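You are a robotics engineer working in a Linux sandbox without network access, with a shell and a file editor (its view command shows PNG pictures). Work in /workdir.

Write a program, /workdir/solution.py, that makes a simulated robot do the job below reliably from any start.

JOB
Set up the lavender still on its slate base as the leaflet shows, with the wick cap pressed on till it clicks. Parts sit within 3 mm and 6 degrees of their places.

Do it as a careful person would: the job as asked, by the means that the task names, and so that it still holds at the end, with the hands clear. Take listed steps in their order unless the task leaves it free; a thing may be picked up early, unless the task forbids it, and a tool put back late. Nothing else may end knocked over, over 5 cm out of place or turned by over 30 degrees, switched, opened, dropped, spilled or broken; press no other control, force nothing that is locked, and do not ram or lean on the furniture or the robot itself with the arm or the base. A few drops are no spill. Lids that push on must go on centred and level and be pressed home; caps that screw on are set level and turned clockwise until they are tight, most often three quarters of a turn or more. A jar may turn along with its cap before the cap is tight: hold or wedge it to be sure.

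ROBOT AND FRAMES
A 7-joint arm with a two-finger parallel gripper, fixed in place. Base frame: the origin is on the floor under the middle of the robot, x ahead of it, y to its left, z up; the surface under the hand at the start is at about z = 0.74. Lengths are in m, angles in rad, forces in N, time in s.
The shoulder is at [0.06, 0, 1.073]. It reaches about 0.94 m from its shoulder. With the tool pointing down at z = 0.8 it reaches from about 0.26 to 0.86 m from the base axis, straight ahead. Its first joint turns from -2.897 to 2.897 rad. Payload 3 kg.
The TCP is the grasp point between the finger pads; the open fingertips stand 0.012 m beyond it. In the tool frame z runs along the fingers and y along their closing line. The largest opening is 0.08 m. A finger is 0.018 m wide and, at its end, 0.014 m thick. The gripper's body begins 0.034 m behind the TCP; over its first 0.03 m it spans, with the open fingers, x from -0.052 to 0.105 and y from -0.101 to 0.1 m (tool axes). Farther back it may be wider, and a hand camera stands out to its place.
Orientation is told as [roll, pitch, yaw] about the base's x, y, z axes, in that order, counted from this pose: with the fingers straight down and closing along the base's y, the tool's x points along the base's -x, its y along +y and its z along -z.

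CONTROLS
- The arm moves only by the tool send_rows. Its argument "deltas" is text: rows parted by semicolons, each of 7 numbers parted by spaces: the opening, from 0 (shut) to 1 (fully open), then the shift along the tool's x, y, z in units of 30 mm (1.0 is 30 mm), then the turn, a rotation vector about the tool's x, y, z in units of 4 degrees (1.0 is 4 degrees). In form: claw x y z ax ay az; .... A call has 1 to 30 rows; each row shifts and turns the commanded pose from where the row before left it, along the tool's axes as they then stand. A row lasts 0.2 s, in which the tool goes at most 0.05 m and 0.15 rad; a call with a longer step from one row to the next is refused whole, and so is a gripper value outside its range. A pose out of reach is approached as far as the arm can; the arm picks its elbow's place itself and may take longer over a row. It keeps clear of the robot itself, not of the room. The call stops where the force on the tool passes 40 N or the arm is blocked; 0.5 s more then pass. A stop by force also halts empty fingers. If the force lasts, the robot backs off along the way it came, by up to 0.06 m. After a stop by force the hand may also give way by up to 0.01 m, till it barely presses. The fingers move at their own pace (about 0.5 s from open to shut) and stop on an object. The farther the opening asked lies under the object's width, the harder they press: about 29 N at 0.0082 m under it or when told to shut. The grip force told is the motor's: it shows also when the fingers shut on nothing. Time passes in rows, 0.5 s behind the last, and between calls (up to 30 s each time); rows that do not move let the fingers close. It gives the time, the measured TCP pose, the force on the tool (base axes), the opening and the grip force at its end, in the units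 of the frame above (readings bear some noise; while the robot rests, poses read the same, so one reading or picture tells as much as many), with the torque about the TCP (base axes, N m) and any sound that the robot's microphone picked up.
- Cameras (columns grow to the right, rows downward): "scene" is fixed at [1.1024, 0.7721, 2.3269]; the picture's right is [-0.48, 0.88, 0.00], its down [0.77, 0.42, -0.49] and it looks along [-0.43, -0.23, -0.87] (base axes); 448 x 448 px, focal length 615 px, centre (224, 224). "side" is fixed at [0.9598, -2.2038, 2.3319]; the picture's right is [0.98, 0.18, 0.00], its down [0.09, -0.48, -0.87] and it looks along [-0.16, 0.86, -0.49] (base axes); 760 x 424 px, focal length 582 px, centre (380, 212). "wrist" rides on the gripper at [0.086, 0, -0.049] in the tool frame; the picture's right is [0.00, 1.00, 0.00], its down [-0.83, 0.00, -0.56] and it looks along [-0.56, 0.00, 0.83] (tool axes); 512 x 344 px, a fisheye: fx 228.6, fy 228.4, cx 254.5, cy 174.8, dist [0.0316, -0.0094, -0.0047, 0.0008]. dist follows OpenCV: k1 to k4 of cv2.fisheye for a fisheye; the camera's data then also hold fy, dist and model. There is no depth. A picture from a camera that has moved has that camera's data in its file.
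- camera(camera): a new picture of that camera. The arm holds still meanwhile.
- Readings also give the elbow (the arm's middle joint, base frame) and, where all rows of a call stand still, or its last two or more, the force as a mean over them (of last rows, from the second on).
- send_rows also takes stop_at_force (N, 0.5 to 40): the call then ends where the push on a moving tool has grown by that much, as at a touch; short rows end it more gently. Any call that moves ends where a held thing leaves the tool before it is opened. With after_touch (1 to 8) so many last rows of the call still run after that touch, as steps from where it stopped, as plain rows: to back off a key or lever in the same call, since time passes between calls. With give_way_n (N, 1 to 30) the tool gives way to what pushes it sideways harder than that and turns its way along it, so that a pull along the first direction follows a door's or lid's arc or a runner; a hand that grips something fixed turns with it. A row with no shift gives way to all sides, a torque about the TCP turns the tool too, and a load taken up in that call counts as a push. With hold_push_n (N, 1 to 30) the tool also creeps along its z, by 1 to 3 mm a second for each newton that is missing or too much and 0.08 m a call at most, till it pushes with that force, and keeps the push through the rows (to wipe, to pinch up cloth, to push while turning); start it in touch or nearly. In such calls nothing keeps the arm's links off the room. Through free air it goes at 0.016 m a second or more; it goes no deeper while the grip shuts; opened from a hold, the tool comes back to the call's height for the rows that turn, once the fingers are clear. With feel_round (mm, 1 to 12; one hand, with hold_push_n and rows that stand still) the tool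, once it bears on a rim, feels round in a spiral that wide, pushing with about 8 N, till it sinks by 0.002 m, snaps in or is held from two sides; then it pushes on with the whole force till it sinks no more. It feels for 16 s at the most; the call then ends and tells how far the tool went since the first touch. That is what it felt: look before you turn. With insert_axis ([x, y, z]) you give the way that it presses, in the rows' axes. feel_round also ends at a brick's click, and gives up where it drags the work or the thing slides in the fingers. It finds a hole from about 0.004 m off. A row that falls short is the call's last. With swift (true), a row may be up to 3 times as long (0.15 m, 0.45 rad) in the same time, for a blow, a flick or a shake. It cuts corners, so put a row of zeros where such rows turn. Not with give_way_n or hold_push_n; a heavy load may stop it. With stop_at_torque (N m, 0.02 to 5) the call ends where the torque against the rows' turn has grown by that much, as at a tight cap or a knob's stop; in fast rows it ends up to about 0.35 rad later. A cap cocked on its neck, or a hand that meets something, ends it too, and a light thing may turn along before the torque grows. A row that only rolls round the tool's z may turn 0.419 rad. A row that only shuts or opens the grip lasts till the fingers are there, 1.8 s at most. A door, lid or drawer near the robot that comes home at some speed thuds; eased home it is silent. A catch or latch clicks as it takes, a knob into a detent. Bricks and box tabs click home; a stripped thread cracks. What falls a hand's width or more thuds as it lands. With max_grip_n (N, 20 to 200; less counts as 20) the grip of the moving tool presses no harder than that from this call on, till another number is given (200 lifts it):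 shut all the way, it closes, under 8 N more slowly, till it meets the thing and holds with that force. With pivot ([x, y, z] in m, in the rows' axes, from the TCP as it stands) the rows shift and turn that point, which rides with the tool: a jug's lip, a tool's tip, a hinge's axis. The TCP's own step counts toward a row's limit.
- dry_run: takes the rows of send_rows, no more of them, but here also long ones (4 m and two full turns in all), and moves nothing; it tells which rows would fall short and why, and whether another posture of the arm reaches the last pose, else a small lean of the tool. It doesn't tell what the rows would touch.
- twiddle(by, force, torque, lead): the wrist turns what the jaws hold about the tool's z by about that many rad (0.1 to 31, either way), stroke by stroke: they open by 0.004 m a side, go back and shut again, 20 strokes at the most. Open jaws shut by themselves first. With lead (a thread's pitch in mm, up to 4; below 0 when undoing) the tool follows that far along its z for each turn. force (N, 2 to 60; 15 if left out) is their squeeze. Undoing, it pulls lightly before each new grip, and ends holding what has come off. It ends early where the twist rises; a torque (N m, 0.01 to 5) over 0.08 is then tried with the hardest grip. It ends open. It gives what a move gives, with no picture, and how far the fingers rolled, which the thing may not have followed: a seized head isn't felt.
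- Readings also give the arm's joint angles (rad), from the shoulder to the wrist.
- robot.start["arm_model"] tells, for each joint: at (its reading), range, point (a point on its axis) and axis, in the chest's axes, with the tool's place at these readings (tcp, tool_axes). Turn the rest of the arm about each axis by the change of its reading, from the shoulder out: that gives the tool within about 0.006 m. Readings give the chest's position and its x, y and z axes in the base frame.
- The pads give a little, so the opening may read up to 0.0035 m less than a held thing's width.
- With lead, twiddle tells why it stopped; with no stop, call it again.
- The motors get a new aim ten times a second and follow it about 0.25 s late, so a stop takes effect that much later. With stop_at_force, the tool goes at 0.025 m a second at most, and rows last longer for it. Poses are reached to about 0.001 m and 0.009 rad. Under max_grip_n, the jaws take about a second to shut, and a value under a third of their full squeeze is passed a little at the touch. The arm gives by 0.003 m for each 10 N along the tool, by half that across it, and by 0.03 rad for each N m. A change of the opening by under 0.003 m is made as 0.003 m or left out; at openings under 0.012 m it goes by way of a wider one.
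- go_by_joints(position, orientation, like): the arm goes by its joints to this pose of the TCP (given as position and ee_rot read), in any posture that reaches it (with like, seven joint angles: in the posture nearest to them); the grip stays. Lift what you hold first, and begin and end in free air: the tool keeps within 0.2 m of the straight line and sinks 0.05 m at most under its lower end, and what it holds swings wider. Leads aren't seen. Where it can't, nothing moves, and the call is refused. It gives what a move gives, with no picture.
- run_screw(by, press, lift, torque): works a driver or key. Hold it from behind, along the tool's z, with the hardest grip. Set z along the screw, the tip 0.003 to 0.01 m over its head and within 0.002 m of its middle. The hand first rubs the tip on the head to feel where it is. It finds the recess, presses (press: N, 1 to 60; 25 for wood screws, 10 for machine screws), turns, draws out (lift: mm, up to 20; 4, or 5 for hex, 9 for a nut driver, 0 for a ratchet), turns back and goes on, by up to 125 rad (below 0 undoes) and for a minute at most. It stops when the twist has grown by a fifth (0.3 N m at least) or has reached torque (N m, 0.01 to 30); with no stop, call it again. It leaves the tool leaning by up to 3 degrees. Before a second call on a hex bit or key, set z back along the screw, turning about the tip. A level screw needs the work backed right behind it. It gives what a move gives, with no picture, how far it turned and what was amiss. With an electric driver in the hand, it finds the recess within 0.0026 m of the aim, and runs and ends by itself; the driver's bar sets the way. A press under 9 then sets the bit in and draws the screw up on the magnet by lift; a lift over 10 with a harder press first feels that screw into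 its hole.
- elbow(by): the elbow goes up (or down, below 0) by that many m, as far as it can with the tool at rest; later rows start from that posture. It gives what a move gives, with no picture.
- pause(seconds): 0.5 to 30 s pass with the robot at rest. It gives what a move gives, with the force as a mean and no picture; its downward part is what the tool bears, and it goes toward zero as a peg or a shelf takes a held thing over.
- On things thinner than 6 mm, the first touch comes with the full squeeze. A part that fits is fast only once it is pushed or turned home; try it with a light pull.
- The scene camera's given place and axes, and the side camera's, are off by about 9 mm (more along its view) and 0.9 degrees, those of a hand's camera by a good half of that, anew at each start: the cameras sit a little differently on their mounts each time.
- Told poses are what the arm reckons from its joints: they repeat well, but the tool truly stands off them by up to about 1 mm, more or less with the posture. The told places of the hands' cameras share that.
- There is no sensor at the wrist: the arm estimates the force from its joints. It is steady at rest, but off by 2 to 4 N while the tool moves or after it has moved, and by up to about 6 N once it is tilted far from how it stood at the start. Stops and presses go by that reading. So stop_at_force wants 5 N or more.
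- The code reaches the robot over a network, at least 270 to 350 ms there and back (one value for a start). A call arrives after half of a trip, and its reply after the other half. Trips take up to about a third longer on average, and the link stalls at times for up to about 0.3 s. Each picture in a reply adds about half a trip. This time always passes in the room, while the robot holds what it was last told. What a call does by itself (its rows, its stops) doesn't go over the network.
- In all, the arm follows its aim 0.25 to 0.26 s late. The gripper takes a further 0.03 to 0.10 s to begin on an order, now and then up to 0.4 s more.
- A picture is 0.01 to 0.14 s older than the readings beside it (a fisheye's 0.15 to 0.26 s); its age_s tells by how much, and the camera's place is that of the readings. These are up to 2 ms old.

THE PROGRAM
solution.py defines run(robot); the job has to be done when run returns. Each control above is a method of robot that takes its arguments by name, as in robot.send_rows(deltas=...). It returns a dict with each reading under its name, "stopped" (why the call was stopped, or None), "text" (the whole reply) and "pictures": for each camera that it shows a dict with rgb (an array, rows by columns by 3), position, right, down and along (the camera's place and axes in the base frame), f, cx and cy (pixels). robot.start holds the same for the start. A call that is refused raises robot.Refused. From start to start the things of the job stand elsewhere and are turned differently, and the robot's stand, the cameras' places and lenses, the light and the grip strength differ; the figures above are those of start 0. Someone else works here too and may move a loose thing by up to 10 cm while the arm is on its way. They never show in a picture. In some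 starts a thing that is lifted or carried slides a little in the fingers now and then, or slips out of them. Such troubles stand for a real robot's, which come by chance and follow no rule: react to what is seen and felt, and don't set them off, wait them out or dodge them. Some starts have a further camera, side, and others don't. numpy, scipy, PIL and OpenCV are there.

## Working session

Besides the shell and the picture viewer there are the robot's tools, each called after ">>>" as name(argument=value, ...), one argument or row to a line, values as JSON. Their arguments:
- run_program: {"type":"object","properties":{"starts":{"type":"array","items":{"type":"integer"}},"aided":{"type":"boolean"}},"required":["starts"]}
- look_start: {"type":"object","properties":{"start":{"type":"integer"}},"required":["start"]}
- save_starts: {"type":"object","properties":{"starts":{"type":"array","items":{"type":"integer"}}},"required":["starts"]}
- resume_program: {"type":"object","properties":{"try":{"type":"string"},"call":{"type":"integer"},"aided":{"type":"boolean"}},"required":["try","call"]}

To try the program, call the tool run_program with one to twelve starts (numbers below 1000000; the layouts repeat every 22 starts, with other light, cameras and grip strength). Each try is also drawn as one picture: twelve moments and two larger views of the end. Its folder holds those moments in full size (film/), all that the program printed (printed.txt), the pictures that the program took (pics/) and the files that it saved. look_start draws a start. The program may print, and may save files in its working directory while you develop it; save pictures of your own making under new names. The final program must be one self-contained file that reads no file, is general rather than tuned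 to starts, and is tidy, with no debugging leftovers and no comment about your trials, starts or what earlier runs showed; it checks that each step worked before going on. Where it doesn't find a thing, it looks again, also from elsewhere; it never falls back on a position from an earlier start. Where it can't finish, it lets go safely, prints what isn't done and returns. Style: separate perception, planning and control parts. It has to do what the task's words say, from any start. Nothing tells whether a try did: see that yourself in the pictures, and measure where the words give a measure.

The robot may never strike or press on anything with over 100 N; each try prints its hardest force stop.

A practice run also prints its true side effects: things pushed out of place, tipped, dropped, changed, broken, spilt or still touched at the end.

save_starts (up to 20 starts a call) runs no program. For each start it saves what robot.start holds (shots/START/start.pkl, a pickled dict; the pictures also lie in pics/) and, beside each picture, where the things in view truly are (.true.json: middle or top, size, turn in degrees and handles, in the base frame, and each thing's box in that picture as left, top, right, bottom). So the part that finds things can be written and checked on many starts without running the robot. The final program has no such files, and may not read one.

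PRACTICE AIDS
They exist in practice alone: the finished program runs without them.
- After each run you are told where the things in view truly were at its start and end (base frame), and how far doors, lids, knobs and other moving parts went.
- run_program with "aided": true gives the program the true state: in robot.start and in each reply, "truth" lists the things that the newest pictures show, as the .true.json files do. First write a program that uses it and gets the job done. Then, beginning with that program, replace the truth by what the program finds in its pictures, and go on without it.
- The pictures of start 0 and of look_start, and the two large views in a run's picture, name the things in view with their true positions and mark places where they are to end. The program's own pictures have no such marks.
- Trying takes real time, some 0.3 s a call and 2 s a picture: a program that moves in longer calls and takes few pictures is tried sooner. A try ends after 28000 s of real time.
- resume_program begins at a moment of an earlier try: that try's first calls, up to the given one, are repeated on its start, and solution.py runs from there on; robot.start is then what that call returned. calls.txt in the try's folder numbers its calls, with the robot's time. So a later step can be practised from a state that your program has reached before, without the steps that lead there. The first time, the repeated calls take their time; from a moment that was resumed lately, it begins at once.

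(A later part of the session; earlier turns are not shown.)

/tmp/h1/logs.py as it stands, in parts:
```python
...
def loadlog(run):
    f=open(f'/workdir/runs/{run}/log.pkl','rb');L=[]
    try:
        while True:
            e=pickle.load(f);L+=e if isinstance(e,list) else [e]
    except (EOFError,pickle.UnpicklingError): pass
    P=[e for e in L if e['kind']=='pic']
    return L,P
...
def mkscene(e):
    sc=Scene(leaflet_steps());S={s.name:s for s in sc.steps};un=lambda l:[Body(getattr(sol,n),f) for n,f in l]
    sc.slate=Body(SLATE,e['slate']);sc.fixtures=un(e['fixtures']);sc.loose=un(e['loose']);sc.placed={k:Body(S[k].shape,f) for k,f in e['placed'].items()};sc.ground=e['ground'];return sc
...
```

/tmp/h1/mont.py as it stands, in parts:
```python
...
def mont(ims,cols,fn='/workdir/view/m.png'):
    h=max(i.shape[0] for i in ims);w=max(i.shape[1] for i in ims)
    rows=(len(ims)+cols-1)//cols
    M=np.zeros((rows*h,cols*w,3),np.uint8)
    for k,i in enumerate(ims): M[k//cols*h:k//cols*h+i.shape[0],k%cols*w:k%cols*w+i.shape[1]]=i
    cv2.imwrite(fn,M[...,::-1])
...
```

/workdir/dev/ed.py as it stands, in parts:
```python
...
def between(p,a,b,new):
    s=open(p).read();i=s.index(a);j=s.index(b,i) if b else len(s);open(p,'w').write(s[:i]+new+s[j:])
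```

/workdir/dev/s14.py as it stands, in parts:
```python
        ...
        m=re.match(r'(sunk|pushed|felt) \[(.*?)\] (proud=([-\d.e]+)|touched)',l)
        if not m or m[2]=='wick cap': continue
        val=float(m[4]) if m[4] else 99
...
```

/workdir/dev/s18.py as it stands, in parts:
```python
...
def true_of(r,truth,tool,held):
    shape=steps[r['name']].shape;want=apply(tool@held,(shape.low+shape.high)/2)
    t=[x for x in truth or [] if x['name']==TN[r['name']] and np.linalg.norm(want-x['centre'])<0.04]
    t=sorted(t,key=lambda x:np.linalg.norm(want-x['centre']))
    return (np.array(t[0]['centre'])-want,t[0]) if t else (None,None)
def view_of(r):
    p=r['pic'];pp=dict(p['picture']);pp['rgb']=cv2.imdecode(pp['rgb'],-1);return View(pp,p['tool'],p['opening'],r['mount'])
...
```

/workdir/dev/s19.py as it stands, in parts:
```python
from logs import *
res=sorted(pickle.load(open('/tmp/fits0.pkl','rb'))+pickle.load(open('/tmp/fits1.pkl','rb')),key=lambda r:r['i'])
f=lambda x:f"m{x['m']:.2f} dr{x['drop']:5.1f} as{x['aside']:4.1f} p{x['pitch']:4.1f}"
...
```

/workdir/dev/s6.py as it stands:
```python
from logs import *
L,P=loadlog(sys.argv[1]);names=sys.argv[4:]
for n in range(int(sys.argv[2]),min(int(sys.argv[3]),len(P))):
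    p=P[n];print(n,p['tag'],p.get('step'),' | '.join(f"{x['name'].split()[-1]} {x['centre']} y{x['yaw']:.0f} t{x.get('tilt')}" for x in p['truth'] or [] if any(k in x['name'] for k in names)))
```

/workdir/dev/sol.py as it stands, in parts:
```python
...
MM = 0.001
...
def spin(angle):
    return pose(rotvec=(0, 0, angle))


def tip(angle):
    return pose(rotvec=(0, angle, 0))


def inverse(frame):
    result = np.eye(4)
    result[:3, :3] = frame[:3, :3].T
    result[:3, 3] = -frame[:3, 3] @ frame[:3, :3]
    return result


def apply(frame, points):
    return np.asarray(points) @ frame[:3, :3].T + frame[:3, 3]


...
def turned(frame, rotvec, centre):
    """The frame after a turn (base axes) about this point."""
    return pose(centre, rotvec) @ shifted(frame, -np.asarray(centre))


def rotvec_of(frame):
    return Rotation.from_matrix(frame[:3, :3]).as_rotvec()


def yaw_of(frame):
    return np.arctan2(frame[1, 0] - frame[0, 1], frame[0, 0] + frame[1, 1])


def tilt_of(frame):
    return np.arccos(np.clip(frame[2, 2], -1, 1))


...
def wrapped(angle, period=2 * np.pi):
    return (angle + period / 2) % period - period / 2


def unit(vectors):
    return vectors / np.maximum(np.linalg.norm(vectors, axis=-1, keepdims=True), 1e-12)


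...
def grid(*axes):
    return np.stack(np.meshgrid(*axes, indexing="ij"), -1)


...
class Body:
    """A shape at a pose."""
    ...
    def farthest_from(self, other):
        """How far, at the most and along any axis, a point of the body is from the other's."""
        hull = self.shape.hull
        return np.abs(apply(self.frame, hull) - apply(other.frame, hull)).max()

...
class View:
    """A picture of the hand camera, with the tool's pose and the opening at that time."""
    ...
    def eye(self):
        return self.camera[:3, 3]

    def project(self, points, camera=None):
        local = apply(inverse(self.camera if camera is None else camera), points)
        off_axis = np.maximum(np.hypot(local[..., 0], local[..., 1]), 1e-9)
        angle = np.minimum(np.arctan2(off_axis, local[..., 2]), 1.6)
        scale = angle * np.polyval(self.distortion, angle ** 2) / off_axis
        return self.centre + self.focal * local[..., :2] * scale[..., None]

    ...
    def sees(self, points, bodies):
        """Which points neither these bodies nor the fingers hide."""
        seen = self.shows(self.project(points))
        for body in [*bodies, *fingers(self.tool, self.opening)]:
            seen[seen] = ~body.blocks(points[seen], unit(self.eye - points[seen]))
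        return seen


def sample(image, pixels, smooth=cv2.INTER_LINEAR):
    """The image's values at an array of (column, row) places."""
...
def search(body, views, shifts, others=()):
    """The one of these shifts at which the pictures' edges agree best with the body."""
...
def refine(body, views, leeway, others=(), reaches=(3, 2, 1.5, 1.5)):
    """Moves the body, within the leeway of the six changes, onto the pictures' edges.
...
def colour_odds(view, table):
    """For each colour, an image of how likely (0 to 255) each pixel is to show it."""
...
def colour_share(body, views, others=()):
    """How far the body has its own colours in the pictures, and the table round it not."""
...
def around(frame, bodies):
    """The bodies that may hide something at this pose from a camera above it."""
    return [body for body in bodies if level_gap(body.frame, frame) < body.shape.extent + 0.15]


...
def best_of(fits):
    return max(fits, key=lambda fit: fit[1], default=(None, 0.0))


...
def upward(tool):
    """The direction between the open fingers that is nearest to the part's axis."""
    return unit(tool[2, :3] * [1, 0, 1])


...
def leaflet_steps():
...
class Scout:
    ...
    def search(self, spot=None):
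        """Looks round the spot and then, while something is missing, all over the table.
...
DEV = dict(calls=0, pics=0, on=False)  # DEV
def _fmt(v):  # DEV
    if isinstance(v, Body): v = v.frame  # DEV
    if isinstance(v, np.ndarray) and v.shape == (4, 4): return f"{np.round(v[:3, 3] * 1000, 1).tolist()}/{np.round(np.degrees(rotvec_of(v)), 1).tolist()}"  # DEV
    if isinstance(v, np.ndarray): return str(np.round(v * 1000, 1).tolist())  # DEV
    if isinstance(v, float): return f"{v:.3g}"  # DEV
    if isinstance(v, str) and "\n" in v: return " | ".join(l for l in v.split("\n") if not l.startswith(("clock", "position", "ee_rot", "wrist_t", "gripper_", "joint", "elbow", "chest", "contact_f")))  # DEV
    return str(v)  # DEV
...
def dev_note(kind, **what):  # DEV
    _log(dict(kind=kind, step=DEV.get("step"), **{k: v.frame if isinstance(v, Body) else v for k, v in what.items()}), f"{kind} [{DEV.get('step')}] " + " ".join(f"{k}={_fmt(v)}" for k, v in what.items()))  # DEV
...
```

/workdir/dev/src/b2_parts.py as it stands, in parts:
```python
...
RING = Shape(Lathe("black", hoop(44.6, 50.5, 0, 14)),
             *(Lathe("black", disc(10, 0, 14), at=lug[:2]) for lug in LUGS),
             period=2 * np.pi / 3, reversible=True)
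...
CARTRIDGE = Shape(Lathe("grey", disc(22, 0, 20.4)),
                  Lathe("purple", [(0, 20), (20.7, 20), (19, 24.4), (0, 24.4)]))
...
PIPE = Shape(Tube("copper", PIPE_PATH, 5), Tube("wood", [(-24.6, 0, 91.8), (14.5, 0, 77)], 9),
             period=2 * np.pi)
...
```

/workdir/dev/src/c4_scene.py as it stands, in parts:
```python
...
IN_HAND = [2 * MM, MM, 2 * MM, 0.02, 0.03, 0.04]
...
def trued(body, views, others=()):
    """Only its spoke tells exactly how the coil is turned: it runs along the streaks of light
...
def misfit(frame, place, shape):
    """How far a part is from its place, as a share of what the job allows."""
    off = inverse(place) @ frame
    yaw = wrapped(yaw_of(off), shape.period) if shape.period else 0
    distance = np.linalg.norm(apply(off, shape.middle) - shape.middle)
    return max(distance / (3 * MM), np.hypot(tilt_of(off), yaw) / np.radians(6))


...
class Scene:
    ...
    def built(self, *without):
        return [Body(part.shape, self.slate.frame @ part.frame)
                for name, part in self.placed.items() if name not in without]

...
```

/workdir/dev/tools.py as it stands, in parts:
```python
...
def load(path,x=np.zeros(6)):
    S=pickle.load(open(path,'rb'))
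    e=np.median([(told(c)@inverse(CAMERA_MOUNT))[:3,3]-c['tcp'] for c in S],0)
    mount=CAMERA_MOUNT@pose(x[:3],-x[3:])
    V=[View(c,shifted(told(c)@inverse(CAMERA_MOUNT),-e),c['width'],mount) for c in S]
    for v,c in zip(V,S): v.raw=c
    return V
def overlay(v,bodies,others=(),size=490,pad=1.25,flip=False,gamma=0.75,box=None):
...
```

```bash
cd /workdir/dev; cp -r src src_v7; cat > ed9.py <<'E'
from ed import *
between('src/c4_scene.py','def fit_load(','def misfit(','''def turned_in_hand(load):
    """Frames to which the load may have turned: about the closing line, a ring also about
    its own axis, and the pipe round the stretch that is held."""
    frames, twists = [load.frame], np.radians(range(-4, 5, 2))
    if load.shape is RING:
        frames = [load.frame @ spin(twist) for twist in twists]
    if load.shape is PIPE:
        spine = apply(load.frame, PIPE.solids[0].spine.data)
        first, second = spine[np.linalg.norm(spine[:-1], axis=1).argmin():][:2]
        frames = [turned(load.frame, twist * unit(second - first), first) for twist in twists]
    return [tip(pitch) @ frame for frame in frames for pitch in np.radians(range(-8, 9, 2))]


def fit_load(load, view, others, touched):
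    """Where the view shows the load, which may have slid or turned between the pads. A load
    that hangs under them hardly turns unless it has touched something."""
    local = copy.copy(view)
    local.tool, local.camera = np.eye(4), inverse(view.tool) @ view.camera
    others = [Body(other.shape, inverse(view.tool) @ other.frame) for other in others]
    down = -upward(view.tool)
    steadiness = 0.008 if touched or load.shape in (RING, PIPE) else 0.04

    def doubt(body):
        """How unusual such a slide is."""
        slide = body.frame @ inverse(load.frame)
        shift = slide[:3, 3] / MM
        drop, aside = shift @ down, abs(np.cross(shift, down)[1])
        return (0.002 * abs(drop) + 0.02 * max(-drop, 0) + 0.008 * aside
                + steadiness * abs(np.degrees(rotvec_of(slide)[1])))

    def weighed(guess):
        body, shown = refine(guess, [local], IN_HAND, others, reaches=(3, 3, 2, 2, 1.5, 1.5))
        merit = 0.6 * shown + 0.4 * search(body, [local], np.zeros((1, 3)), others)[1]
        return body, merit - doubt(body) - 0.03 * (guess is not load)

    along_pads = grid(np.arange(-9, 9.1, 0.7), [0], np.arange(-4, 12.1, 0.7)).reshape(-1, 3) * MM
    finds = [search(Body(load.shape, frame), [local], along_pads, others)
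             for frame in turned_in_hand(load)]
    finds = sorted(finds, key=lambda find: doubt(find[0]) - find[1])[:7]
    finds += [search(load, [local], np.outer(np.arange(depth, depth + 10, 0.5), down) * MM, others)
              for depth in (1.5, 11.5, 21.5)]
    fits = [weighed(guess) for guess in (load, *(body for body, _ in finds))]
    body, merit = best_of(fits)  # DEV
    body = trued(best_of(fits)[0], [local], others)
    dev_note("load", held=load, kept=fits[0][1], merit=merit, slid=body.frame @ inverse(load.frame), most=body.farthest_from(load) * 1000)  # DEV
    return body if body.farthest_from(load) > 1.6 * MM else load


''')
E
python ed9.py; sh build.sh; cat > s20.py <<'E'
from s18 import *
part=int(sys.argv[1]);res=[]
for i,r in enumerate(rows):
    if i%2!=part or r['scene'] is None: continue
    e=r['note'];tool=r['pic']['tool'];shape=steps[r['name']].shape;v=view_of(r)
    sc=mkscene(r['scene']);others=[sc.slate,*sc.built(r['name'])]
    got=[];sol.dev_note=lambda kind,**k: got.append(k)
    t0=time.time();fit_load(Body(shape,e['held']),v,around(tool,others),not r['first']);k=got[-1]
    d,t=true_of(r,r['truth'],tool,e['held'])
    res.append(dict(i=i,run=r['run'],n=r['n'],name=r['name'],first=r['first'],d=d,t=t,tool=tool,old=e,new=dict(k,held=None),dt=time.time()-t0))
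pickle.dump(res,open(f'/tmp/fits{part}.pkl','wb'))
E
cat > s21.py <<'E'
from logs import *
steps={s.name:s for s in leaflet_steps()}
res=sorted(pickle.load(open('/tmp/fits0.pkl','rb'))+pickle.load(open('/tmp/fits1.pkl','rb')),key=lambda r:r['i'])
print('time',np.percentile([r['dt'] for r in res],[50,100]))
for r in res:
    shape=steps[r['name']].shape;o,n=r['old'],r['new'];H=o['held']
    B=[Body(shape,(k['slid'] if k['most']>1.6 else np.eye(4))@H) for k in (o,n)]
    if B[0].farthest_from(B[1])>1.2*MM or (r['name']=='pipe' and r['t'] and r['t']['tilt']>1):
        s=f"{r['run'][1:].replace('_start',':'):6s}{r['n']:4d} {'F' if r['first'] else ' '} {r['name']:10s} true t{r['t'] and r['t']['tilt']}"
        for b,k in zip(B,(o,n)):
            F=r['tool']@b.frame;c=(shape.low+shape.high)/2
            s+=f" | t{np.degrees(tilt_of(F)):.1f} m{k['merit']:.2f}"
            if r['t']:
                s+=f" e{np.round((apply(F,c)-r['t']['centre'])*1000,1)}"
                if shape is PIPE: s+=f" y{np.degrees(wrapped(yaw_of(F)-np.radians(r['t']['yaw']))):.1f}"
            else: s+=' '+sol._fmt(k['slid'])
        print(s)
E
export OMP_NUM_THREADS=1 OPENBLAS_NUM_THREADS=1; time (python s20.py 0 & python s20.py 1; wait); python s21.py
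```

```text
time [0.2 2.3]
14:13  146 F pipe       true tNone | t0.3 m0.68 [0.1, 0.1, -0.2]/[-0.0, 0.2, -0.2] | t1.6 m0.71 [0.2, 0.1, -0.3]/[1.9, 0.2, 0.6]
14:6    49 F leg 4      true t0 | t0.2 m0.68 e[0.2 0.8 2.4] | t0.1 m0.74 e[0.4 0.6 4.1]
14:6    53 F leg 5      true t1 | t0.3 m0.58 e[ 0.  -0.1  4.9] | t0.5 m0.59 e[ 1.8 -0.1  1.7]
14:6    99 F coil       true t0 | t0.0 m0.58 e[0.4 0.9 1.9] | t0.1 m0.63 e[0.5 1.4 1.7]
14:6   113   pipe       true t5 | t0.3 m0.55 e[ 2.2 -0.1 -2.6] y-2.3 | t5.5 m0.62 e[-0.   0.8  1.9] y-0.2
14:7    22 F beaker     true t0 | t0.3 m0.78 e[ 2.7  1.  -1.8] | t0.7 m0.71 e[ 1.4  0.3 -0.2]
14:8   106 F coil       true tNone | t0.3 m0.53 [0.1, 0.2, -0.4]/[-0.1, 0.2, 0.1] | t0.3 m0.57 [-0.5, 0.3, 0.3]/[-0.2, -0.3, 11.7]
14:9    98 F coil       true tNone | t0.4 m0.58 [-1.1, -0.4, 0.9]/[-0.2, 0.4, 0.4] | t0.7 m0.66 [-2.3, -0.1, -0.5]/[-0.2, 0.2, 4.1]
16:6    35 F beaker     true t0 | t3.9 m0.72 e[1.  1.7 2.5] | t0.9 m0.64 e[1.  1.5 3.1]
16:6   106 F pipe       true t4 | t0.3 m0.56 e[-1.7 -0.5  3.2] y0.9 | t2.8 m0.55 e[-0.4 -0.9  2.2] y0.3
16:8    95 F beaker     true t179 | t3.9 m0.70 e[-0.3 -0.7 -3.8] | t0.2 m0.69 e[ 0.4 -0.3 -2.5]
17:7    60   leg 6      true t1 | t0.2 m0.59 e[0.9 1.  0.1] | t2.2 m0.58 e[0.2 0.4 0.4]
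17:8    50   leg 4      true t2 | t0.2 m0.55 e[0.7 0.4 0.2] | t4.1 m0.57 e[1.3 1.  0.3]
17:8    93 F coil       true tNone | t0.3 m0.71 [-0.1, 0.4, -0.1]/[0.1, 0.1, 0.2] | t0.4 m0.71 [-0.1, 0.4, -0.1]/[0.1, 0.1, 1.7]
17:8   102 F head       true t1 | t4.0 m0.67 e[-1.9 -0.7  1.9] | t0.1 m0.63 e[-1.1  0.4  0.4]
17:8   103   head       true t2 | t0.3 m0.62 e[-1.   0.2 -0.6] | t2.2 m0.68 e[-1.9 -0.7  1.5]
17:9   107 F coil       true tNone | t0.4 m0.74 [-0.5, 0.0, -0.2]/[-0.0, 0.4, 0.3] | t0.6 m0.73 [-0.5, 0.0, -0.2]/[-0.0, 0.4, 2.8]
19:22   35 F beaker     true t0 | t2.9 m0.80 e[ 2.3 -1.6  2.5] | t0.2 m0.75 e[ 2.  -1.7  0.6]
19:22   37   beaker     true t2 | t0.4 m0.90 e[ 2.  -1.1  2.2] | t1.3 m0.79 e[ 2.5 -0.5  0.8]
19:22   39   beaker     true t2 | t0.1 m0.88 e[ 3.2 -0.4  2.1] | t0.6 m0.79 e[ 2.5 -1.1  0.6]
19:22   40   beaker     true t2 | t0.0 m0.79 e[ 2.6 -0.4  1.7] | t1.3 m0.79 e[ 1.5 -1.5  0.6]
19:22   41   beaker     true t1 | t0.2 m0.89 e[2.2 0.9 2.2] | t1.0 m0.77 e[ 1.9 -0.5  1. ]
19:22  145 F coil       true tNone | t0.2 m0.73 [-0.1, 0.4, -0.2]/[0.2, 0.3, -0.1] | t0.2 m0.73 [0.0, 0.3, 0.0]/[0.1, 0.1, 5.9]
19:24   22 F beaker     true t0 | t0.5 m0.75 e[1.  1.4 1.9] | t0.3 m0.73 e[-0.2  0.2  1.7]
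19:24   42 F leg 4      true t0 | t0.2 m0.63 e[0.3 1.4 4.5] | t0.3 m0.70 e[-0.1  1.2  1.2]
19:24   43   leg 4      true t1 | t0.1 m0.62 e[0.2 2.  4.6] | t0.1 m0.63 e[ 0.3  1.6 -2.2]
19:25   75 F coil       true t0 | t0.3 m0.64 e[-1.  -0.7  1.2] | t0.4 m0.64 e[-1.  -0.7  1.1]
19:25   94 F pipe       true t2 | t0.3 m0.64 e[-1.5 -1.8  0.3] y0.3 | t0.3 m0.65 e[-1.5 -1.8  0.3] y0.3
19:26   75 F coil       true tNone | t0.5 m0.75 [-0.9, 0.0, -0.2]/[0.0, 0.0, 0.1] | t0.5 m0.75 [-0.9, 0.0, -0.2]/[0.0, 0.0, 2.6]
19:27   61   flame ring true t6 | t2.1 m0.27 e[-1.8 -6.9  0.8] | t4.5 m0.27 e[-3.4 -3.7 -3.7]
19:27   96 F pipe       true tNone | t0.9 m0.68 [1.0, -0.3, -0.9]/[0.1, 0.7, -0.2] | t0.2 m0.73 [0.4, -0.3, -0.9]/[0.1, -0.0, -0.2]
20:30  131 F cartridge  true t1 | t3.8 m0.63 e[ 1.7 -0.3 -1.5] | t0.4 m0.58 e[ 0.6 -0.8 -0.5]
20:31   45 F leg 3      true t1 | t0.4 m0.52 e[-0.3  1.5  1.8] | t0.9 m0.63 e[-0.3  0.2 -0.9]
20:31   46   leg 3      true t0 | t0.3 m0.61 e[0.2 0.8 2. ] | t0.3 m0.69 e[ 0.2  2.6 -5.5]
20:31   99 F pipe       true tNone | t0.5 m0.62 [-1.0, -0.1, 3.0]/[0.0, -0.4, 0.6] | t2.0 m0.67 [-0.6, 0.2, 1.7]/[-1.9, -1.6, 0.3]
20:32   75 F coil       true tNone | t0.2 m0.65 [-1.1, 0.2, -0.2]/[0.1, 0.0, -8.3] | t0.1 m0.65 [-1.1, 0.1, -0.2]/[0.1, 0.1, 0.2]
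20:33   94 F pipe       true t2 | t0.1 m0.72 e[-2.1  3.3  0.1] y-0.9 | t3.6 m0.73 e[-1.6  2.   0.3] y0.3
20:33   95   pipe       true t4 | t0.2 m0.72 e[-3.9  3.3 -1.1] y0.2 | t5.3 m0.69 e[-1.7  2.  -0.5] y-0.3
20:33   96   pipe       true t6 | t4.1 m0.64 e[-2.7  3.2  0. ] y-1.3 | t6.9 m0.71 e[-1.5  2.  -0.2] y-0.9
20:33   97   pipe       true t5 | t0.5 m0.73 e[-4.1  2.9  0.7] y0.0 | t5.1 m0.74 e[-2.   1.3  1.2] y-0.2
20:34   30 F leg 1      true t0 | t0.4 m0.69 e[-0.1  1.6  0.2] | t0.4 m0.69 e[ 0.1  1.7 -1.6]
20:35   75 F coil       true t0 | t0.2 m0.73 e[-0.   0.5  1.3] | t0.1 m0.72 e[-0.3  0.8  0.9]
20:37   75 F coil       true t0 | t0.1 m0.73 e[0.5 0.3 0. ] | t0.3 m0.72 e[ 0.7 -0.1 -0.4]
20:37   94 F pipe       true t1 | t0.2 m0.72 e[ 1.3  1.1 -0.5] y-0.7 | t1.5 m0.74 e[-0.1  0.8 -0.1] y-0.1
real	3m9.952s
user	6m11.146s
sys	0m2.080s
```

```bash
cd /workdir/runs; for r in 01[4-9]_* 020_*; do [ -f $r/log.txt ] && echo "$r $(grep -E '^(sunk|pushed|felt|measure|trouble) \[pipe\]' $r/log.txt | sed -E 's/ \[pipe\]//; s/miss=//; s/text=.*//; s/off=[^ ]* [^ ]* [^ ]* [^ ]* [^ ]* //' | tr '\n' ';' | cut -c1-330)"; done | grep -v ' $'
```

```text
014_start13 trouble what=a part slipped out of the fingers tool=[467.8, 594.3, 1026.7]/[159.5, -83.0, -0.2];sunk proud=-0.128 [0.3, -0.1, -0.1];measure shown=0.876 misfit=0.665;
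014_start6 sunk proud=3.25 [0.8, 0.9, 3.3];pushed proud=2.52;trouble what=the pipe may sit high tool=[470.2, 467.4, 1023.6]/[-129.3, 60.7, 24.3];
014_start8 sunk proud=0.539 [0.7, 0.7, 0.5];measure shown=0.776 misfit=0.158;
014_start9 sunk proud=0.13 [-0.1, -0.3, 0.1];measure shown=0.824 misfit=0.0618;
016_start15 sunk proud=0.0329 [1.0, 0.8, 0.0];measure shown=0.817 misfit=0.236;
016_start6 sunk proud=-1.35 [0.2, 0.0, -1.4];measure shown=0.719 misfit=0.416;
017_start6 trouble what=a part slipped out of the fingers tool=[480.6, 689.5, 1045.3]/[-119.2, 76.6, 18.1];trouble what=there is no way to take the pipe tool=[361.8, 738.9, 901.9]/[-151.5, -86.3, -9.9];trouble what=there is no way to take the pipe tool=[362.0, 737.6, 901.8]/[-151.0, -86.8, -10.2];trouble what=there is no way to take the pi
017_start8 sunk proud=-0.349 [-0.2, -0.3, -0.3];measure shown=0.831 misfit=0.227;
017_start9 sunk proud=-0.16 [-0.1, 0.1, -0.2];measure shown=0.865 misfit=0.256;
019_start22 sunk proud=0.938 [0.0, 0.3, 0.9];measure shown=0.787 misfit=0.312;
019_start23 sunk proud=-0.118 [-0.3, -0.0, -0.1];measure shown=0.875 misfit=0.378;
019_start24 sunk proud=-0.0515 [1.3, -0.2, -0.1];measure shown=0.811 misfit=0.184;
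019_start25 sunk proud=0.00585 [-0.3, 0.3, 0.0];measure shown=0.798 misfit=0.0993;
019_start26 sunk proud=-0.124 [0.9, -0.5, -0.1];measure shown=0.854 misfit=0.115;
019_start27 sunk proud=0.449 [-0.1, 0.2, 0.4];measure shown=0.802 misfit=0.311;
019_start28 sunk proud=-0.211 [-1.1, 0.5, -0.2];measure shown=0.837 misfit=0.18;
019_start29 sunk proud=-0.418 [-0.9, 0.2, -0.4];measure shown=0.88 misfit=0.114;
020_start31 sunk proud=0.0229 [-0.9, 0.5, 0.0];measure shown=0.919 misfit=0.516;
020_start32 sunk proud=-0.164 [0.3, 0.0, -0.2];measure shown=0.846 misfit=0.184;
020_start33 sunk proud=11.5 [0.2, 0.8, 11.5];pushed proud=5.82;sunk proud=12.5 [-0.2, -0.6, 12.5];pushed proud=9.45;felt proud=-11.3 ;measure shown=0.421 misfit=0.401;
020_start34 sunk proud=-0.00629 [0.2, -0.9, -0.0];measure shown=0.8 misfit=0.205;
020_start35 sunk proud=-0.23 [0.3, 0.8, -0.2];measure shown=0.85 misfit=0.385;
020_start36 sunk proud=-0.417 [0.1, 0.8, -0.4];measure shown=0.823 misfit=0.297;
020_start37 sunk proud=0.0497 [-0.3, 0.5, 0.0];measure shown=0.88 misfit=0.537;
```

```bash
cd /workdir/runs; cat 01[4-9]_*/log.txt 020_*/log.txt | grep -E '^(sunk|pushed|felt)' | sed -E 's/miss=.*//; s/text=.*//; s/\[leg .\]/[leg]/; s/\[(flame|drop) ring\]/[ring]/; s/wick cap/cap/' | awk '{ if ($1=="sunk") { if (l) print l; l=$2" "$3 } else l=l" "$1":"$3 } END {print l}' | sed 's/proud=//g' | awk '{n[$1]++; if (NF>2 || $2<-2 || $2 ~ /touched/) {k[$1]=k[$1] " | " $2 " " $3 " " $4}} END {for (a in n) print a, n[a], k[a]}' | sed 's/pushed:/p/g; s/felt:/f/g'
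```

```text
[bucket] 50 
[pipe] 24  | 3.25 p2.52  | 11.5 p5.82  | 12.5 p9.45 f-11.3
[beaker] 55  | -2.16   | -2.34   | 2.48 p2.29  | 2.49 p2.39 f2.59 | 2.38 p2.39 f2.08 | 2.08 p1.99 
[coil] 31 
[cap] 50  | 6.62 p0.222  | 5.13 p0.928  | 1.86 p1.56  | 6.46 p1.66  | 6.75 p1.65  | 6.08 p1.18  | 6.83 p5.43  | 5.23 p0.826  | 6.04 p1.44  | 6.55 p2.35 
[head] 24 
[boiler] 37 
[column] 38 
[ring] 77  | -2.09   | 9.75 p-1.01  | touched=False   | 12.2 p10  | 9.6 p10.2 f0.838 | touched=False   | -2.92   | 6.11 p0.801  | 3.38 p4.83  | 10.2 p5.89 
[leg] 235  | 2.82 p2.72  | 10.8 p10.5  | 9.41 p0.315  | 11.9 p11.5  | 11.1 p11 f6.62 | 11 p11 f-0.745 | 11.3 p11.2  | 11.3 p11.2  | 11.2 p11.2 f0.133 | 11.9 p11.8  | 11.8 p11.8 f0.968 | 10.8 p10.8  | 11 p11 f0.177 | 10.7 p10.4  | 10.8 p10.8  | 9.29 p-0.306  | 9.97 p0.0719  | 3.26 p3.26  | 9.46 p9.46  | 3.07 p2.97 
[burner] 40 
```

```bash
cd /workdir/runs; grep -n "cartridge" 020_start30/log.txt | head -12 | cut -c1-220; n=$(grep -n "^load \[cartridge\]" 020_start30/log.txt | head -1 | cut -d: -f1); sed -n "$((n-1)),$((n+14))p" 020_start30/log.txt | cut -c1-200; cd ../dev; python s6.py 020_start30 129 133 'lavender cartridge' 'copper column' 'slate base'
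```

```text
752:look [cartridge] body=[333.7, 312.4, 740.5]/[0.0, 0.0, 0.0] was=[334.2, 312.7, 740.5]/[0.0, 0.0, 0.0] quality=0.797 grip=[0.0, 0.0, 25.3]/[-0.0, -172.0, -0.0] cost=2.02 to=cartridge
759:shut [cartridge] held=[-3.5, 0.3, 26.1]/[0.2, 172.1, 0.2] shown=0.734
763:load [cartridge] held=[-3.5, 0.0, 26.1]/[0.2, 172.1, 0.2] kept=0.496 merit=0.626 slid=[-0.7, -0.1, 3.7]/[0.0, -3.8, 0.0] most=5.06
764:slate [cartridge] slate=[444.3, 536.3, 740.5]/[0.0, 0.0, 68.0] was=[443.8, 536.8, 740.5]/[0.0, 0.0, 68.1] shown=0.959
775:slate [cartridge] slate=[444.5, 536.1, 740.5]/[0.0, 0.0, 68.0] was=[443.8, 536.8, 740.5]/[0.0, 0.0, 68.1] shown=0.967
776:measure [cartridge] off=[0.2, -2.5, -0.0]/[-0.0, -0.0, -48.0] shown=0.509 misfit=0.841
782:trouble [cartridge] what=the fingertips didn't meet the part where it should be tool=[419.4, 469.3, 1009.0]/[-24.7, -178.2, 0.1]
794:slate2 [cartridge] slate=[444.8, 535.7, 740.5]/[0.0, 0.0, 67.8] was=[443.8, 536.8, 740.5]/[0.0, 0.0, 68.1] most=1.8
795:inspect [cartridge] name=cartridge seated_shown=0.399 free_shown=0.463 off=0.887 part=[0.1, -2.7, -0.0]/[-0.0, -0.0, -48.0]
796:inspect [cartridge] name=coil seated_shown=0.545 free_shown=0.562 off=0.824 part=[1.9, -1.6, -0.1]/[-0.0, 0.1, -4.6]
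801:slate [cartridge] slate=[444.9, 535.6, 740.5]/[0.0, 0.0, 67.8] was=[444.8, 535.7, 740.5]/[0.0, 0.0, 67.8] shown=0.993
802:measure [cartridge] off=[-3.1, -2.7, -0.0]/[-0.0, -0.0, -48.0] shown=0.55 misfit=1.37
   pic 131 check_load 444MB
load [cartridge] held=[-3.5, 0.0, 26.1]/[0.2, 172.1, 0.2] kept=0.496 merit=0.626 slid=[-0.7, -0.1, 3.7]/[0.0, -3.8, 0.0] most=5.06
slate [cartridge] slate=[444.3, 536.3, 740.5]/[0.0, 0.0, 68.0] was=[443.8, 536.8, 740.5]/[0.0, 0.0, 68.1] shown=0.959
   c537 t1335.4 n1 {'stop_at_force': 8} p[0.4172, 0.4698, 0.9767] F[-0.5, 0.0, -1.7] w0.0418 g40.3 
   c538 t1336.6 n1 {'stop_at_force': 8} p[0.4176, 0.4693, 0.9681] F[-0.5, 0.4, -0.6] w0.0418 g40.1 
   c539 t1337.7 n1 {'stop_at_force': 8} p[0.417, 0.469, 0.9632] F[0.1, 0.4, -1.3] w0.0418 g40.1 
   c540 t1339.0 n1 {'stop_at_force': 8} p[0.4173, 0.4685, 0.9575] F[-0.3, -1.0, -1.5] w0.0418 g40.1 
   c541 t1340.0 n1 {'stop_at_force': 8} p[0.4175, 0.4695, 0.9534] F[0.1, -0.6, -1.4] w0.0418 g40.8 
   c542 t1341.7 n3  p[0.4174, 0.4695, 0.9534] F[0.1, -0.7, -1.2] w0.058 g0.1 mean force: [0.11, -0.71, -1.28]
   c543 t1344.4 n9  p[0.4214, 0.4706, 1.0129] F[-0.8, 0.3, -0.9] w0.058 g0.0 mean force: [-0.91, 0.21, -0.83]
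state placed 16 missing [] 
round at call 543
   pic 132 measure 444MB
slate [cartridge] slate=[444.5, 536.1, 740.5]/[0.0, 0.0, 68.0] was=[443.8, 536.8, 740.5]/[0.0, 0.0, 68.1] shown=0.967
measure [cartridge] off=[0.2, -2.5, -0.0]/[-0.0, -0.0, -48.0] shown=0.509 misfit=0.841
   c545 t1346.8 n1  p[0.4213, 0.4707, 1.0128] F[-0.7, 0.4, -1.0] w0.0 g32.3 mean force: [-0.75, 0.43, -0.93]
129 line_up cartridge base [0.444, 0.536, 0.751] y68 t0 | column [0.416, 0.469, 0.905] y-35 t0 | cartridge [0.333, 0.313, 0.753] y-125 t0
130 take cartridge base [0.444, 0.536, 0.751] y68 t0 | column [0.416, 0.469, 0.905] y-35 t0 | cartridge [0.334, 0.313, 0.753] y-125 t0
131 check_load cartridge base [0.444, 0.536, 0.751] y68 t0 | column [0.416, 0.469, 0.905] y-35 t0 | cartridge [0.416, 0.47, 0.972] y-149 t1
132 measure cartridge base [0.444, 0.536, 0.751] y68 t0 | column [0.416, 0.469, 0.905] y-35 t0 | cartridge [0.42, 0.471, 0.915] y-73 t90
```

```bash
cd /workdir/dev; cat s5.py | head -30; cd ../runs; cat 01[4-9]_*/log.txt 020_*/log.txt | grep -E '^inspect' | sed -E 's/.*name=//; s/ part=.*//; s/leg ./leg/; s/(flame|drop) ring/ring/; s/wick cap/cap/; s/[a-z_]*=//g' | awk '{m=($2>$3)?$2:$3; k[$1]=k[$1] " " sprintf("%.2f",m) (($4>0.8)?"*":"")} END {for (a in k) print a, k[a]}' | while read a rest; do echo "$a n=$(echo $rest | wc -w): $(echo $rest | tr ' ' '\n' | sort -n | head -14 | tr '\n' ' ')"; done; echo measure;  cat 01[4-9]_*/log.txt 020_*/log.txt | grep -E '^measure' | sed -E 's/leg ./leg/; s/(flame|drop) ring/ring/; s/wick cap/cap/; s/measure \[([a-z]*)\].*shown=/\1 /; s/misfit=//' | awk '{k[$1]=k[$1] " " sprintf("%.2f",$2) (($3>0.8)?"*":"")} END {for (a in k) print a, k[a]}' | while read a rest; do echo "$a n=$(echo $rest | wc -w): $(echo $rest | tr ' ' '\n' | sort -n | head -10 |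 tr '\n' ' ')"; done
```

```text
import re,glob,numpy as np,collections
M=collections.defaultdict(list);S=collections.defaultdict(list);I=collections.defaultdict(list)
for f in sorted(glob.glob('/workdir/runs/0[12]*/log.txt')):
    run=f.split('/')[-2]
    if int(run[:3])<12: continue
    for l in open(f):
        m=re.match(r'measure \[(.*?)\].*shown=([\d.]+)',l)
        if m: M[m[1].rstrip('123456 ')].append((float(m[2]),run))
        m=re.match(r'sunk \[(.*?)\] proud=([-\d.e]+)',l)
        if m: S[m[1].rstrip('123456 ')].append((float(m[2]),run))
        m=re.match(r'inspect \[.*?\] name=(.*?) seated_shown=([\d.]+) free_shown=([\d.]+)',l)
        if m: I[m[1].rstrip('123456 ')].append((float(m[2]),float(m[3]),run))
print('measure')
for k,v in M.items(): v.sort(); print(k,len(v),'median',v[len(v)//2][0],[(a,r[1:].replace('_start',':')) for a,r in v[:5]])
print('sunk')
for k,v in S.items(): a=np.array([x[0] for x in v]); print(k,len(v),np.percentile(a,[0,5,50,90]).round(1),[(a,r[1:].replace('_start',':')) for a,r in v if a>1.8 or a<-1.8])
print('inspect')
for k,v in I.items(): v.sort(); print(k,len(v),'median',v[len(v)//2][0],[(a,b,r[1:].replace('_start',':')) for a,b,r in v[:5]])
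column n=29: 0.77 0.78 0.79 0.79 0.80 0.80 0.81 0.81 0.81 0.81 0.81 0.81 0.81 0.81 
pipe n=23: 0.50 0.52* 0.78 0.81 0.82 0.82 0.84 0.84 0.84 0.84 0.84 0.85 0.85 0.86 
cap n=146: 0.51 0.63 0.65 0.66 0.66 0.66 0.67 0.68 0.68 0.69 0.70 0.70 0.71 0.71 
leg n=366: 0.28 0.29 0.29 0.30 0.30 0.31 0.31 0.32 0.32 0.32 0.32 0.33 0.33 0.33 
cartridge n=29: 0.42* 0.42* 0.44* 0.44* 0.44* 0.45* 0.45* 0.45* 0.46* 0.46* 0.46* 0.46* 0.47* 0.47* 
beaker n=103: 0.69 0.71 0.73 0.74 0.76 0.76 0.76 0.76* 0.77 0.78 0.78 0.78 0.79 0.79 
ring n=56: 0.25 0.27 0.27 0.29 0.30 0.30 0.30 0.30 0.30 0.30 0.30 0.30 0.30 0.31 
bucket n=21: 0.87 0.88 0.88 0.88 0.88 0.88* 0.89 0.89 0.89 0.90 0.90 0.90 0.90 0.90 
burner n=44: 0.68 0.69 0.70 0.71 0.72 0.72 0.72 0.72 0.72 0.72 0.73 0.73 0.73 0.73 
coil n=75: 0.50* 0.53 0.53 0.53 0.53 0.54 0.54 0.54 0.54 0.54 0.54 0.55 0.55 0.55 
head n=3: 0.73* 0.77* 0.79 
boiler n=7: 0.72 0.72 0.77 0.78 0.79 0.79 0.88* 
measure
column n=29: 0.69 0.70 0.73 0.74 0.74 0.75 0.76 0.76 0.76 0.76 
pipe n=22: 0.42 0.72 0.78 0.79 0.80 0.80 0.80 0.81 0.82 0.82 
cap n=37: 0.72 0.76 0.77 0.78 0.80 0.81 0.82 0.83 0.83 0.83 
leg n=216: 0.40 0.64 0.70 0.71 0.71 0.72 0.73 0.73 0.75 0.75 
cartridge n=50: 0.51* 0.53 0.54* 0.55* 0.56* 0.57* 0.58* 0.59* 0.60 0.60* 
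ring n=80: 0.28 0.28 0.28 0.29 0.30 0.31 0.31 0.31 0.31 0.31 
beaker n=46: 0.22 0.28 0.30 0.31 0.35 0.38 0.78 0.81 0.81 0.81 
bucket n=31: 0.77 0.81 0.82 0.83 0.84 0.85 0.85 0.85 0.86 0.87 
burner n=40: 0.68 0.68 0.70 0.70 0.70 0.73 0.73 0.73 0.74 0.74 
head n=24: 0.63 0.64 0.65 0.69 0.71 0.71 0.71 0.72 0.72 0.72 
coil n=38: 0.41 0.44 0.46* 0.47 0.49 0.49 0.49 0.51 0.51 0.51 
boiler n=33: 0.69 0.70 0.73 0.75 0.76 0.77 0.77 0.77 0.78 0.79 
```

```bash
cd /workdir/runs; grep -E '^inspect' 01[4-9]_*/log.txt 020_*/log.txt | sed -E 's/\/log.txt:inspect.*name=/ /; s/ part=.*//; s/leg ./leg/; s/(flame|drop) ring/ring/; s/wick cap/cap/; s/[a-z_]*=//g' | awk '{m=($3>$4)?$3:$4; if (m<0.6 && $2!="coil") {k[$1" "$2]++; if (!(($1" "$2) in lo) || m<lo[$1" "$2]) lo[$1" "$2]=m;  if (m>hi[$1" "$2]) hi[$1" "$2]=m}} END {for (a in k) print a, k[a], lo[a], hi[a]}' | sort; echo;  grep -E '^measure' 01[4-9]_*/log.txt 020_*/log.txt| sed -E 's/leg ./leg/; s/(flame|drop) ring/ring/; s/wick cap/cap/; s/\/log.txt:measure \[([a-z]*)\].*shown=/ \1 /; s/misfit=//' | awk '{m=$3; if (m<0.6 && $2!="coil") {k[$1" "$2]++; if (!(($1" "$2) in lo) || m<lo[$1" "$2]) lo[$1" "$2]=m;  if (m>hi[$1" "$2]) hi[$1" "$2]=m}} END {for (a in k) print a, k[a], lo[a], hi[a]}' | sort
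```

```text
014_start13 leg 2 0.38 0.593
014_start6 pipe 1 0.524 0.524
014_start6 ring 1 0.593 0.593
014_start8 cartridge 1 0.584 0.584
017_start15 cap 1 0.505 0.505
017_start15 leg 40 0.277 0.453
017_start15 ring 22 0.247 0.32
020_start30 cartridge 18 0.419 0.503
020_start33 pipe 1 0.497 0.497

014_start6 cartridge 1 0.591 0.591
017_start15 beaker 6 0.223 0.382
017_start15 leg 1 0.395 0.395
017_start15 ring 12 0.275 0.339
019_start28 cartridge 1 0.562 0.562
020_start30 cartridge 6 0.509 0.598
020_start33 pipe 1 0.421 0.421
020_start36 cartridge 1 0.527 0.527
```

```bash
cd /workdir/dev; cat > s22.py <<'E'
from logs import *
import os
step=[s for s in leaflet_steps() if s.name=='cartridge'][0];ims=[];keep=[]
for run in sorted(os.listdir('/workdir/runs')):
    if not os.path.exists(f'/workdir/runs/{run}/log.pkl') or int(run[:3])<14: continue
    L,P=loadlog(run);n=-1;c=0
    for e in L:
        if e['kind']=='pic': last=e;n+=1
        if e['kind']=='state': scene=e
        if e['kind']=='slate': sl=e
        if e['kind']=='measure' and e['step']=='cartridge':
            c+=1
            if c>3: continue
            keep.append(dict(run=run,n=n,pic=dict(last,truth=[t for t in last['truth'] or [] if t['name'] in ('lavender cartridge','copper column','slate base')]),mount=P[-1]['mount'],table=P[-1]['table'],scene=scene,slate=sl['slate'],note=e))
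pickle.dump(keep,open('/tmp/cart.pkl','wb'))
E
python s22.py; cat > s23.py <<'E'
from logs import *
step=[s for s in leaflet_steps() if s.name=='cartridge'][0];ims=[]
for r in pickle.load(open('/tmp/cart.pkl','rb')):
    p=r['pic'];v=View(p['picture'],p['tool'],p['opening'],r['mount']);v.odds=colour_odds(v,r['table']);e=r['note']
    sc=mkscene(r['scene']);others=sc.built('cartridge');part=Body(CARTRIDGE,r['slate']@step.place@e['off'])
    pts=apply(part.frame,(grid(np.arange(-14,15,2),np.arange(-14,15,2),[24.5]).reshape(-1,3))*MM);pts=pts[v.sees(pts,others)]
    o={k:sample(v.odds[k],v.project(pts)).mean()/255 for k in ('purple','grey','black')}
    T={t['name'].split()[1]:t for t in p['truth']}
    s=''
    if 'cartridge' in T and 'column' in T: s=f"t{T['cartridge']['tilt']} rel{np.round((np.array(T['cartridge']['centre'])-T['column']['centre'])*1000)}"
    print(r['run'],r['n'],len(pts),f"shown {e['shown']:.2f} off {e['misfit']:.2f} share {colour_share(part,[v],others):.2f}",' '.join(f'{k} {x:.2f}' for k,x in o.items()),s)
    if r['run'] in ('020_start30','019_start28','020_start36'): ims.append(lab(overlay(v,[part],others,size=380,pad=2),f"{r['run']} {r['n']}"))
mont(ims[:6],3)
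E
python s23.py
```

```text
014_start13 132 217 shown 0.77 off 1.16 share 0.95 purple 0.97 grey 0.00 black 0.00 t0 rel[ 0. -2.  1.]
014_start13 133 218 shown 0.77 off 0.29 share 0.93 purple 0.98 grey 0.00 black 0.00 t0 rel[0. 1. 1.]
014_start6 104 222 shown 0.59 off 0.84 share 0.85 purple 0.92 grey 0.00 black 0.01 t0 rel[-1. -2.  1.]
014_start6 105 220 shown 0.69 off 0.23 share 0.91 purple 0.97 grey 0.00 black 0.00 t0 rel[ 0. -1.  1.]
014_start8 111 225 shown 0.66 off 0.25 share 0.94 purple 0.98 grey 0.00 black 0.00 t0 rel[0. 1. 1.]
014_start9 103 224 shown 0.72 off 0.58 share 0.90 purple 0.97 grey 0.00 black 0.00 t0 rel[-2. -1.  1.]
016_start15 113 217 shown 0.74 off 0.73 share 0.87 purple 0.91 grey 0.00 black 0.00 t0 rel[-2. -1.  1.]
016_start15 114 207 shown 0.77 off 0.36 share 0.93 purple 0.95 grey 0.00 black 0.00 t0 rel[-1.  0.  1.]
016_start6 99 225 shown 0.60 off 0.31 share 0.88 purple 0.98 grey 0.00 black 0.00 t0 rel[1. 0. 1.]
017_start2 98 224 shown 0.74 off 0.53 share 0.85 purple 0.93 grey 0.00 black 0.01 t0 rel[-1. -2.  1.]
017_start6 91 223 shown 0.70 off 0.85 share 0.85 purple 0.92 grey 0.00 black 0.01 t0 rel[-1. -2.  1.]
017_start6 92 222 shown 0.63 off 0.24 share 0.94 purple 0.98 grey 0.00 black 0.00 t0 rel[1. 0. 1.]
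017_start8 98 223 shown 0.68 off 0.73 share 0.87 purple 0.94 grey 0.00 black 0.00 t0 rel[ 0. -3.  1.]
017_start8 99 217 shown 0.73 off 0.23 share 0.96 purple 0.98 grey 0.00 black 0.00 t0 rel[ 0. -1.  1.]
017_start9 112 225 shown 0.68 off 0.77 share 0.89 purple 0.98 grey 0.00 black 0.00 t0 rel[2. 0. 1.]
017_start9 113 224 shown 0.65 off 0.52 share 0.85 purple 0.97 grey 0.00 black 0.00 t0 rel[1. 0. 1.]
019_start22 150 222 shown 0.70 off 0.14 share 0.89 purple 0.95 grey 0.00 black 0.00 t0 rel[-1. -1.  1.]
019_start23 80 224 shown 0.76 off 0.40 share 0.87 purple 0.94 grey 0.00 black 0.00 t0 rel[ 0. -2.  1.]
019_start24 97 225 shown 0.75 off 0.34 share 0.89 purple 0.97 grey 0.00 black 0.00 t0 rel[ 0. -1.  1.]
019_start25 80 224 shown 0.75 off 0.92 share 0.94 purple 0.98 grey 0.00 black 0.00 t0 rel[2. 0. 1.]
019_start25 81 221 shown 0.70 off 0.27 share 0.89 purple 0.94 grey 0.00 black 0.01 t0 rel[ 0. -1.  1.]
019_start26 80 224 shown 0.78 off 0.72 share 0.90 purple 0.98 grey 0.00 black 0.00 t0 rel[-2.  2.  1.]
019_start26 81 224 shown 0.71 off 0.37 share 0.92 purple 0.97 grey 0.00 black 0.00 t0 rel[-1.  1.  1.]
019_start27 88 225 shown 0.72 off 0.80 share 0.89 purple 0.98 grey 0.00 black 0.00 t0 rel[1. 1. 1.]
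019_start27 89 224 shown 0.80 off 0.46 share 0.91 purple 0.97 grey 0.00 black 0.00 t0 rel[0. 1. 1.]
019_start28 87 224 shown 0.56 off 0.95 share 0.93 purple 0.98 grey 0.00 black 0.00 t0 rel[-1.  2.  1.]
019_start28 88 223 shown 0.78 off 0.29 share 0.87 purple 0.97 grey 0.00 black 0.00 t0 rel[1. 0. 1.]
019_start29 80 225 shown 0.69 off 0.66 share 0.95 purple 0.98 grey 0.00 black 0.00 t0 rel[2. 1. 1.]
019_start29 81 224 shown 0.72 off 0.22 share 0.90 purple 0.98 grey 0.00 black 0.00 t0 rel[1. 0. 1.]
020_start30 132 225 shown 0.51 off 0.84 share 0.00 purple 0.00 grey 0.67 black 0.30 t90 rel[ 4.  2. 10.]
020_start30 137 221 shown 0.55 off 1.37 share 0.24 purple 0.28 grey 0.40 black 0.19 t90 rel[ 4.  2. 10.]
020_start30 142 224 shown 0.58 off 1.73 share 0.22 purple 0.27 grey 0.52 black 0.12 t90 rel[ 4.  2. 10.]
020_start31 92 221 shown 0.64 off 0.40 share 0.92 purple 0.98 grey 0.00 black 0.00 t0 rel[ 1. -2.  1.]
020_start32 88 198 shown 0.81 off 0.62 share 0.94 purple 0.95 grey 0.00 black 0.00 t0 rel[-2. -2.  1.]
020_start32 89 194 shown 0.78 off 0.16 share 0.95 purple 0.97 grey 0.00 black 0.00 t0 rel[-1. -1.  1.]
020_start33 87 219 shown 0.78 off 0.60 share 0.94 purple 0.97 grey 0.00 black 0.00 t0 rel[-1. -2.  1.]
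020_start34 89 222 shown 0.79 off 0.87 share 0.93 purple 0.96 grey 0.00 black 0.00 t0 rel[ 0. -2.  1.]
020_start34 90 218 shown 0.81 off 0.33 share 0.94 purple 0.98 grey 0.00 black 0.00 t0 rel[-1. -1.  1.]
020_start35 88 222 shown 0.72 off 0.49 share 0.93 purple 0.98 grey 0.00 black 0.00 t0 rel[-2.  0.  1.]
020_start36 80 224 shown 0.53 off 0.78 share 0.87 purple 0.97 grey 0.00 black 0.00 t0 rel[-1.  0.  1.]
020_start36 81 223 shown 0.73 off 0.41 share 0.90 purple 0.96 grey 0.00 black 0.00 t0 rel[ 1. -1.  1.]
020_start37 80 220 shown 0.81 off 0.76 share 0.91 purple 0.94 grey 0.00 black 0.00 t0 rel[ 0. -3.  1.]
020_start37 81 209 shown 0.75 off 0.34 share 0.92 purple 0.93 grey 0.00 black 0.01 t0 rel[ 1. -2.  1.]
```

```bash
cd /workdir/dev; cat x5.py; echo ----; head -c 1500 x2.py; echo; echo ----; cat x3.py; ls *.py | grep -i res; grep -l "resume" *.py *.sh
```

```text
def run(robot):
    st = Station(robot); hand, arm = st.hand, st.arm
    def show(tag, goal):
        r = hand.reading; want = arm.solve([goal])[1][0]
        wr = arm.forward(np.array([want, r["joint angles"]]))[1]
        print(tag, f"t{r['clock']:.0f}", f"err {gap(hand.tool, goal)*1000:.1f}mm {np.degrees(angle_between(hand.tool, goal)):.1f}deg", np.round(r["joint angles"], 2).tolist(), "plan q5..7", np.round(want[4:], 2).tolist(), "elbow off", round(np.linalg.norm(wr[0,3]-wr[1,3])*1000), r["stopped"] or "")
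    hand.follow([arm.tool_at(a, 0.42, 1.12) for a in np.arange(arm.polar(hand.tool)[0], -0.95, -0.08)], rests=2)
    for off, twist in ((0, 0), (0.25, 0), (0.6, 0), (0.1, 1.5)):
        base = arm.tool_at(-0.95, 0.45, 0.80, twist)
        hand.follow([raised(base, 0.1), base], rests=2); st.raise_elbow()
        for lean in (0.28, 0.55, 0.8):
            goal = turned(base, -lean * heading(-0.95 + np.pi / 2 + off), base[:3, 3])
            hand.follow(straight(hand.tool, goal, 0.03), rests=2); show(f"off {off} tw {twist} lean {lean}", goal)
            if lean == 0.55:
                up = raised(goal, 0.06); hand.follow(straight(goal, up, 0.015), rests=2); show("   up", up)
                hand.approach(goal, np.array([40, 22, 8, 0]) * MM); show("   down", goal)
        hand.follow(straight(hand.tool, base, 0.03), rests=2); show("   back", base)
----

def run(robot):
    DEV["on"] = True
    job = Job(robot)
    job.scout.explore()
    print([(_names()[b.shape], round(float(b.quality), 2)) for b in job.scene.loose if getattr(b, "quality", 1) < 0.55])

----

_run = run
def run(robot):
    table = {0.4012: "BEAKER", 0.4198: "PIPE", -0.0169: "BURNER COLUMN", 0.3938: "BEAKER LEG HEAD",
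             0.4546: "CAP CARTRIDGE", -0.0694: "BEAKER RING",
             0.2984: "LEG COLUMN CARTRIDGE", 0.1888: "CAP LEG PIPE"}
    key = min(table, key=lambda x: abs(x - robot.start["position"][0]))
    DEV["rng"] = np.random.default_rng(int(abs(key) * 1e4))
    DEV["drops"] = table[key].split()
    print("drops", DEV["drops"])
    _run(robot)
```

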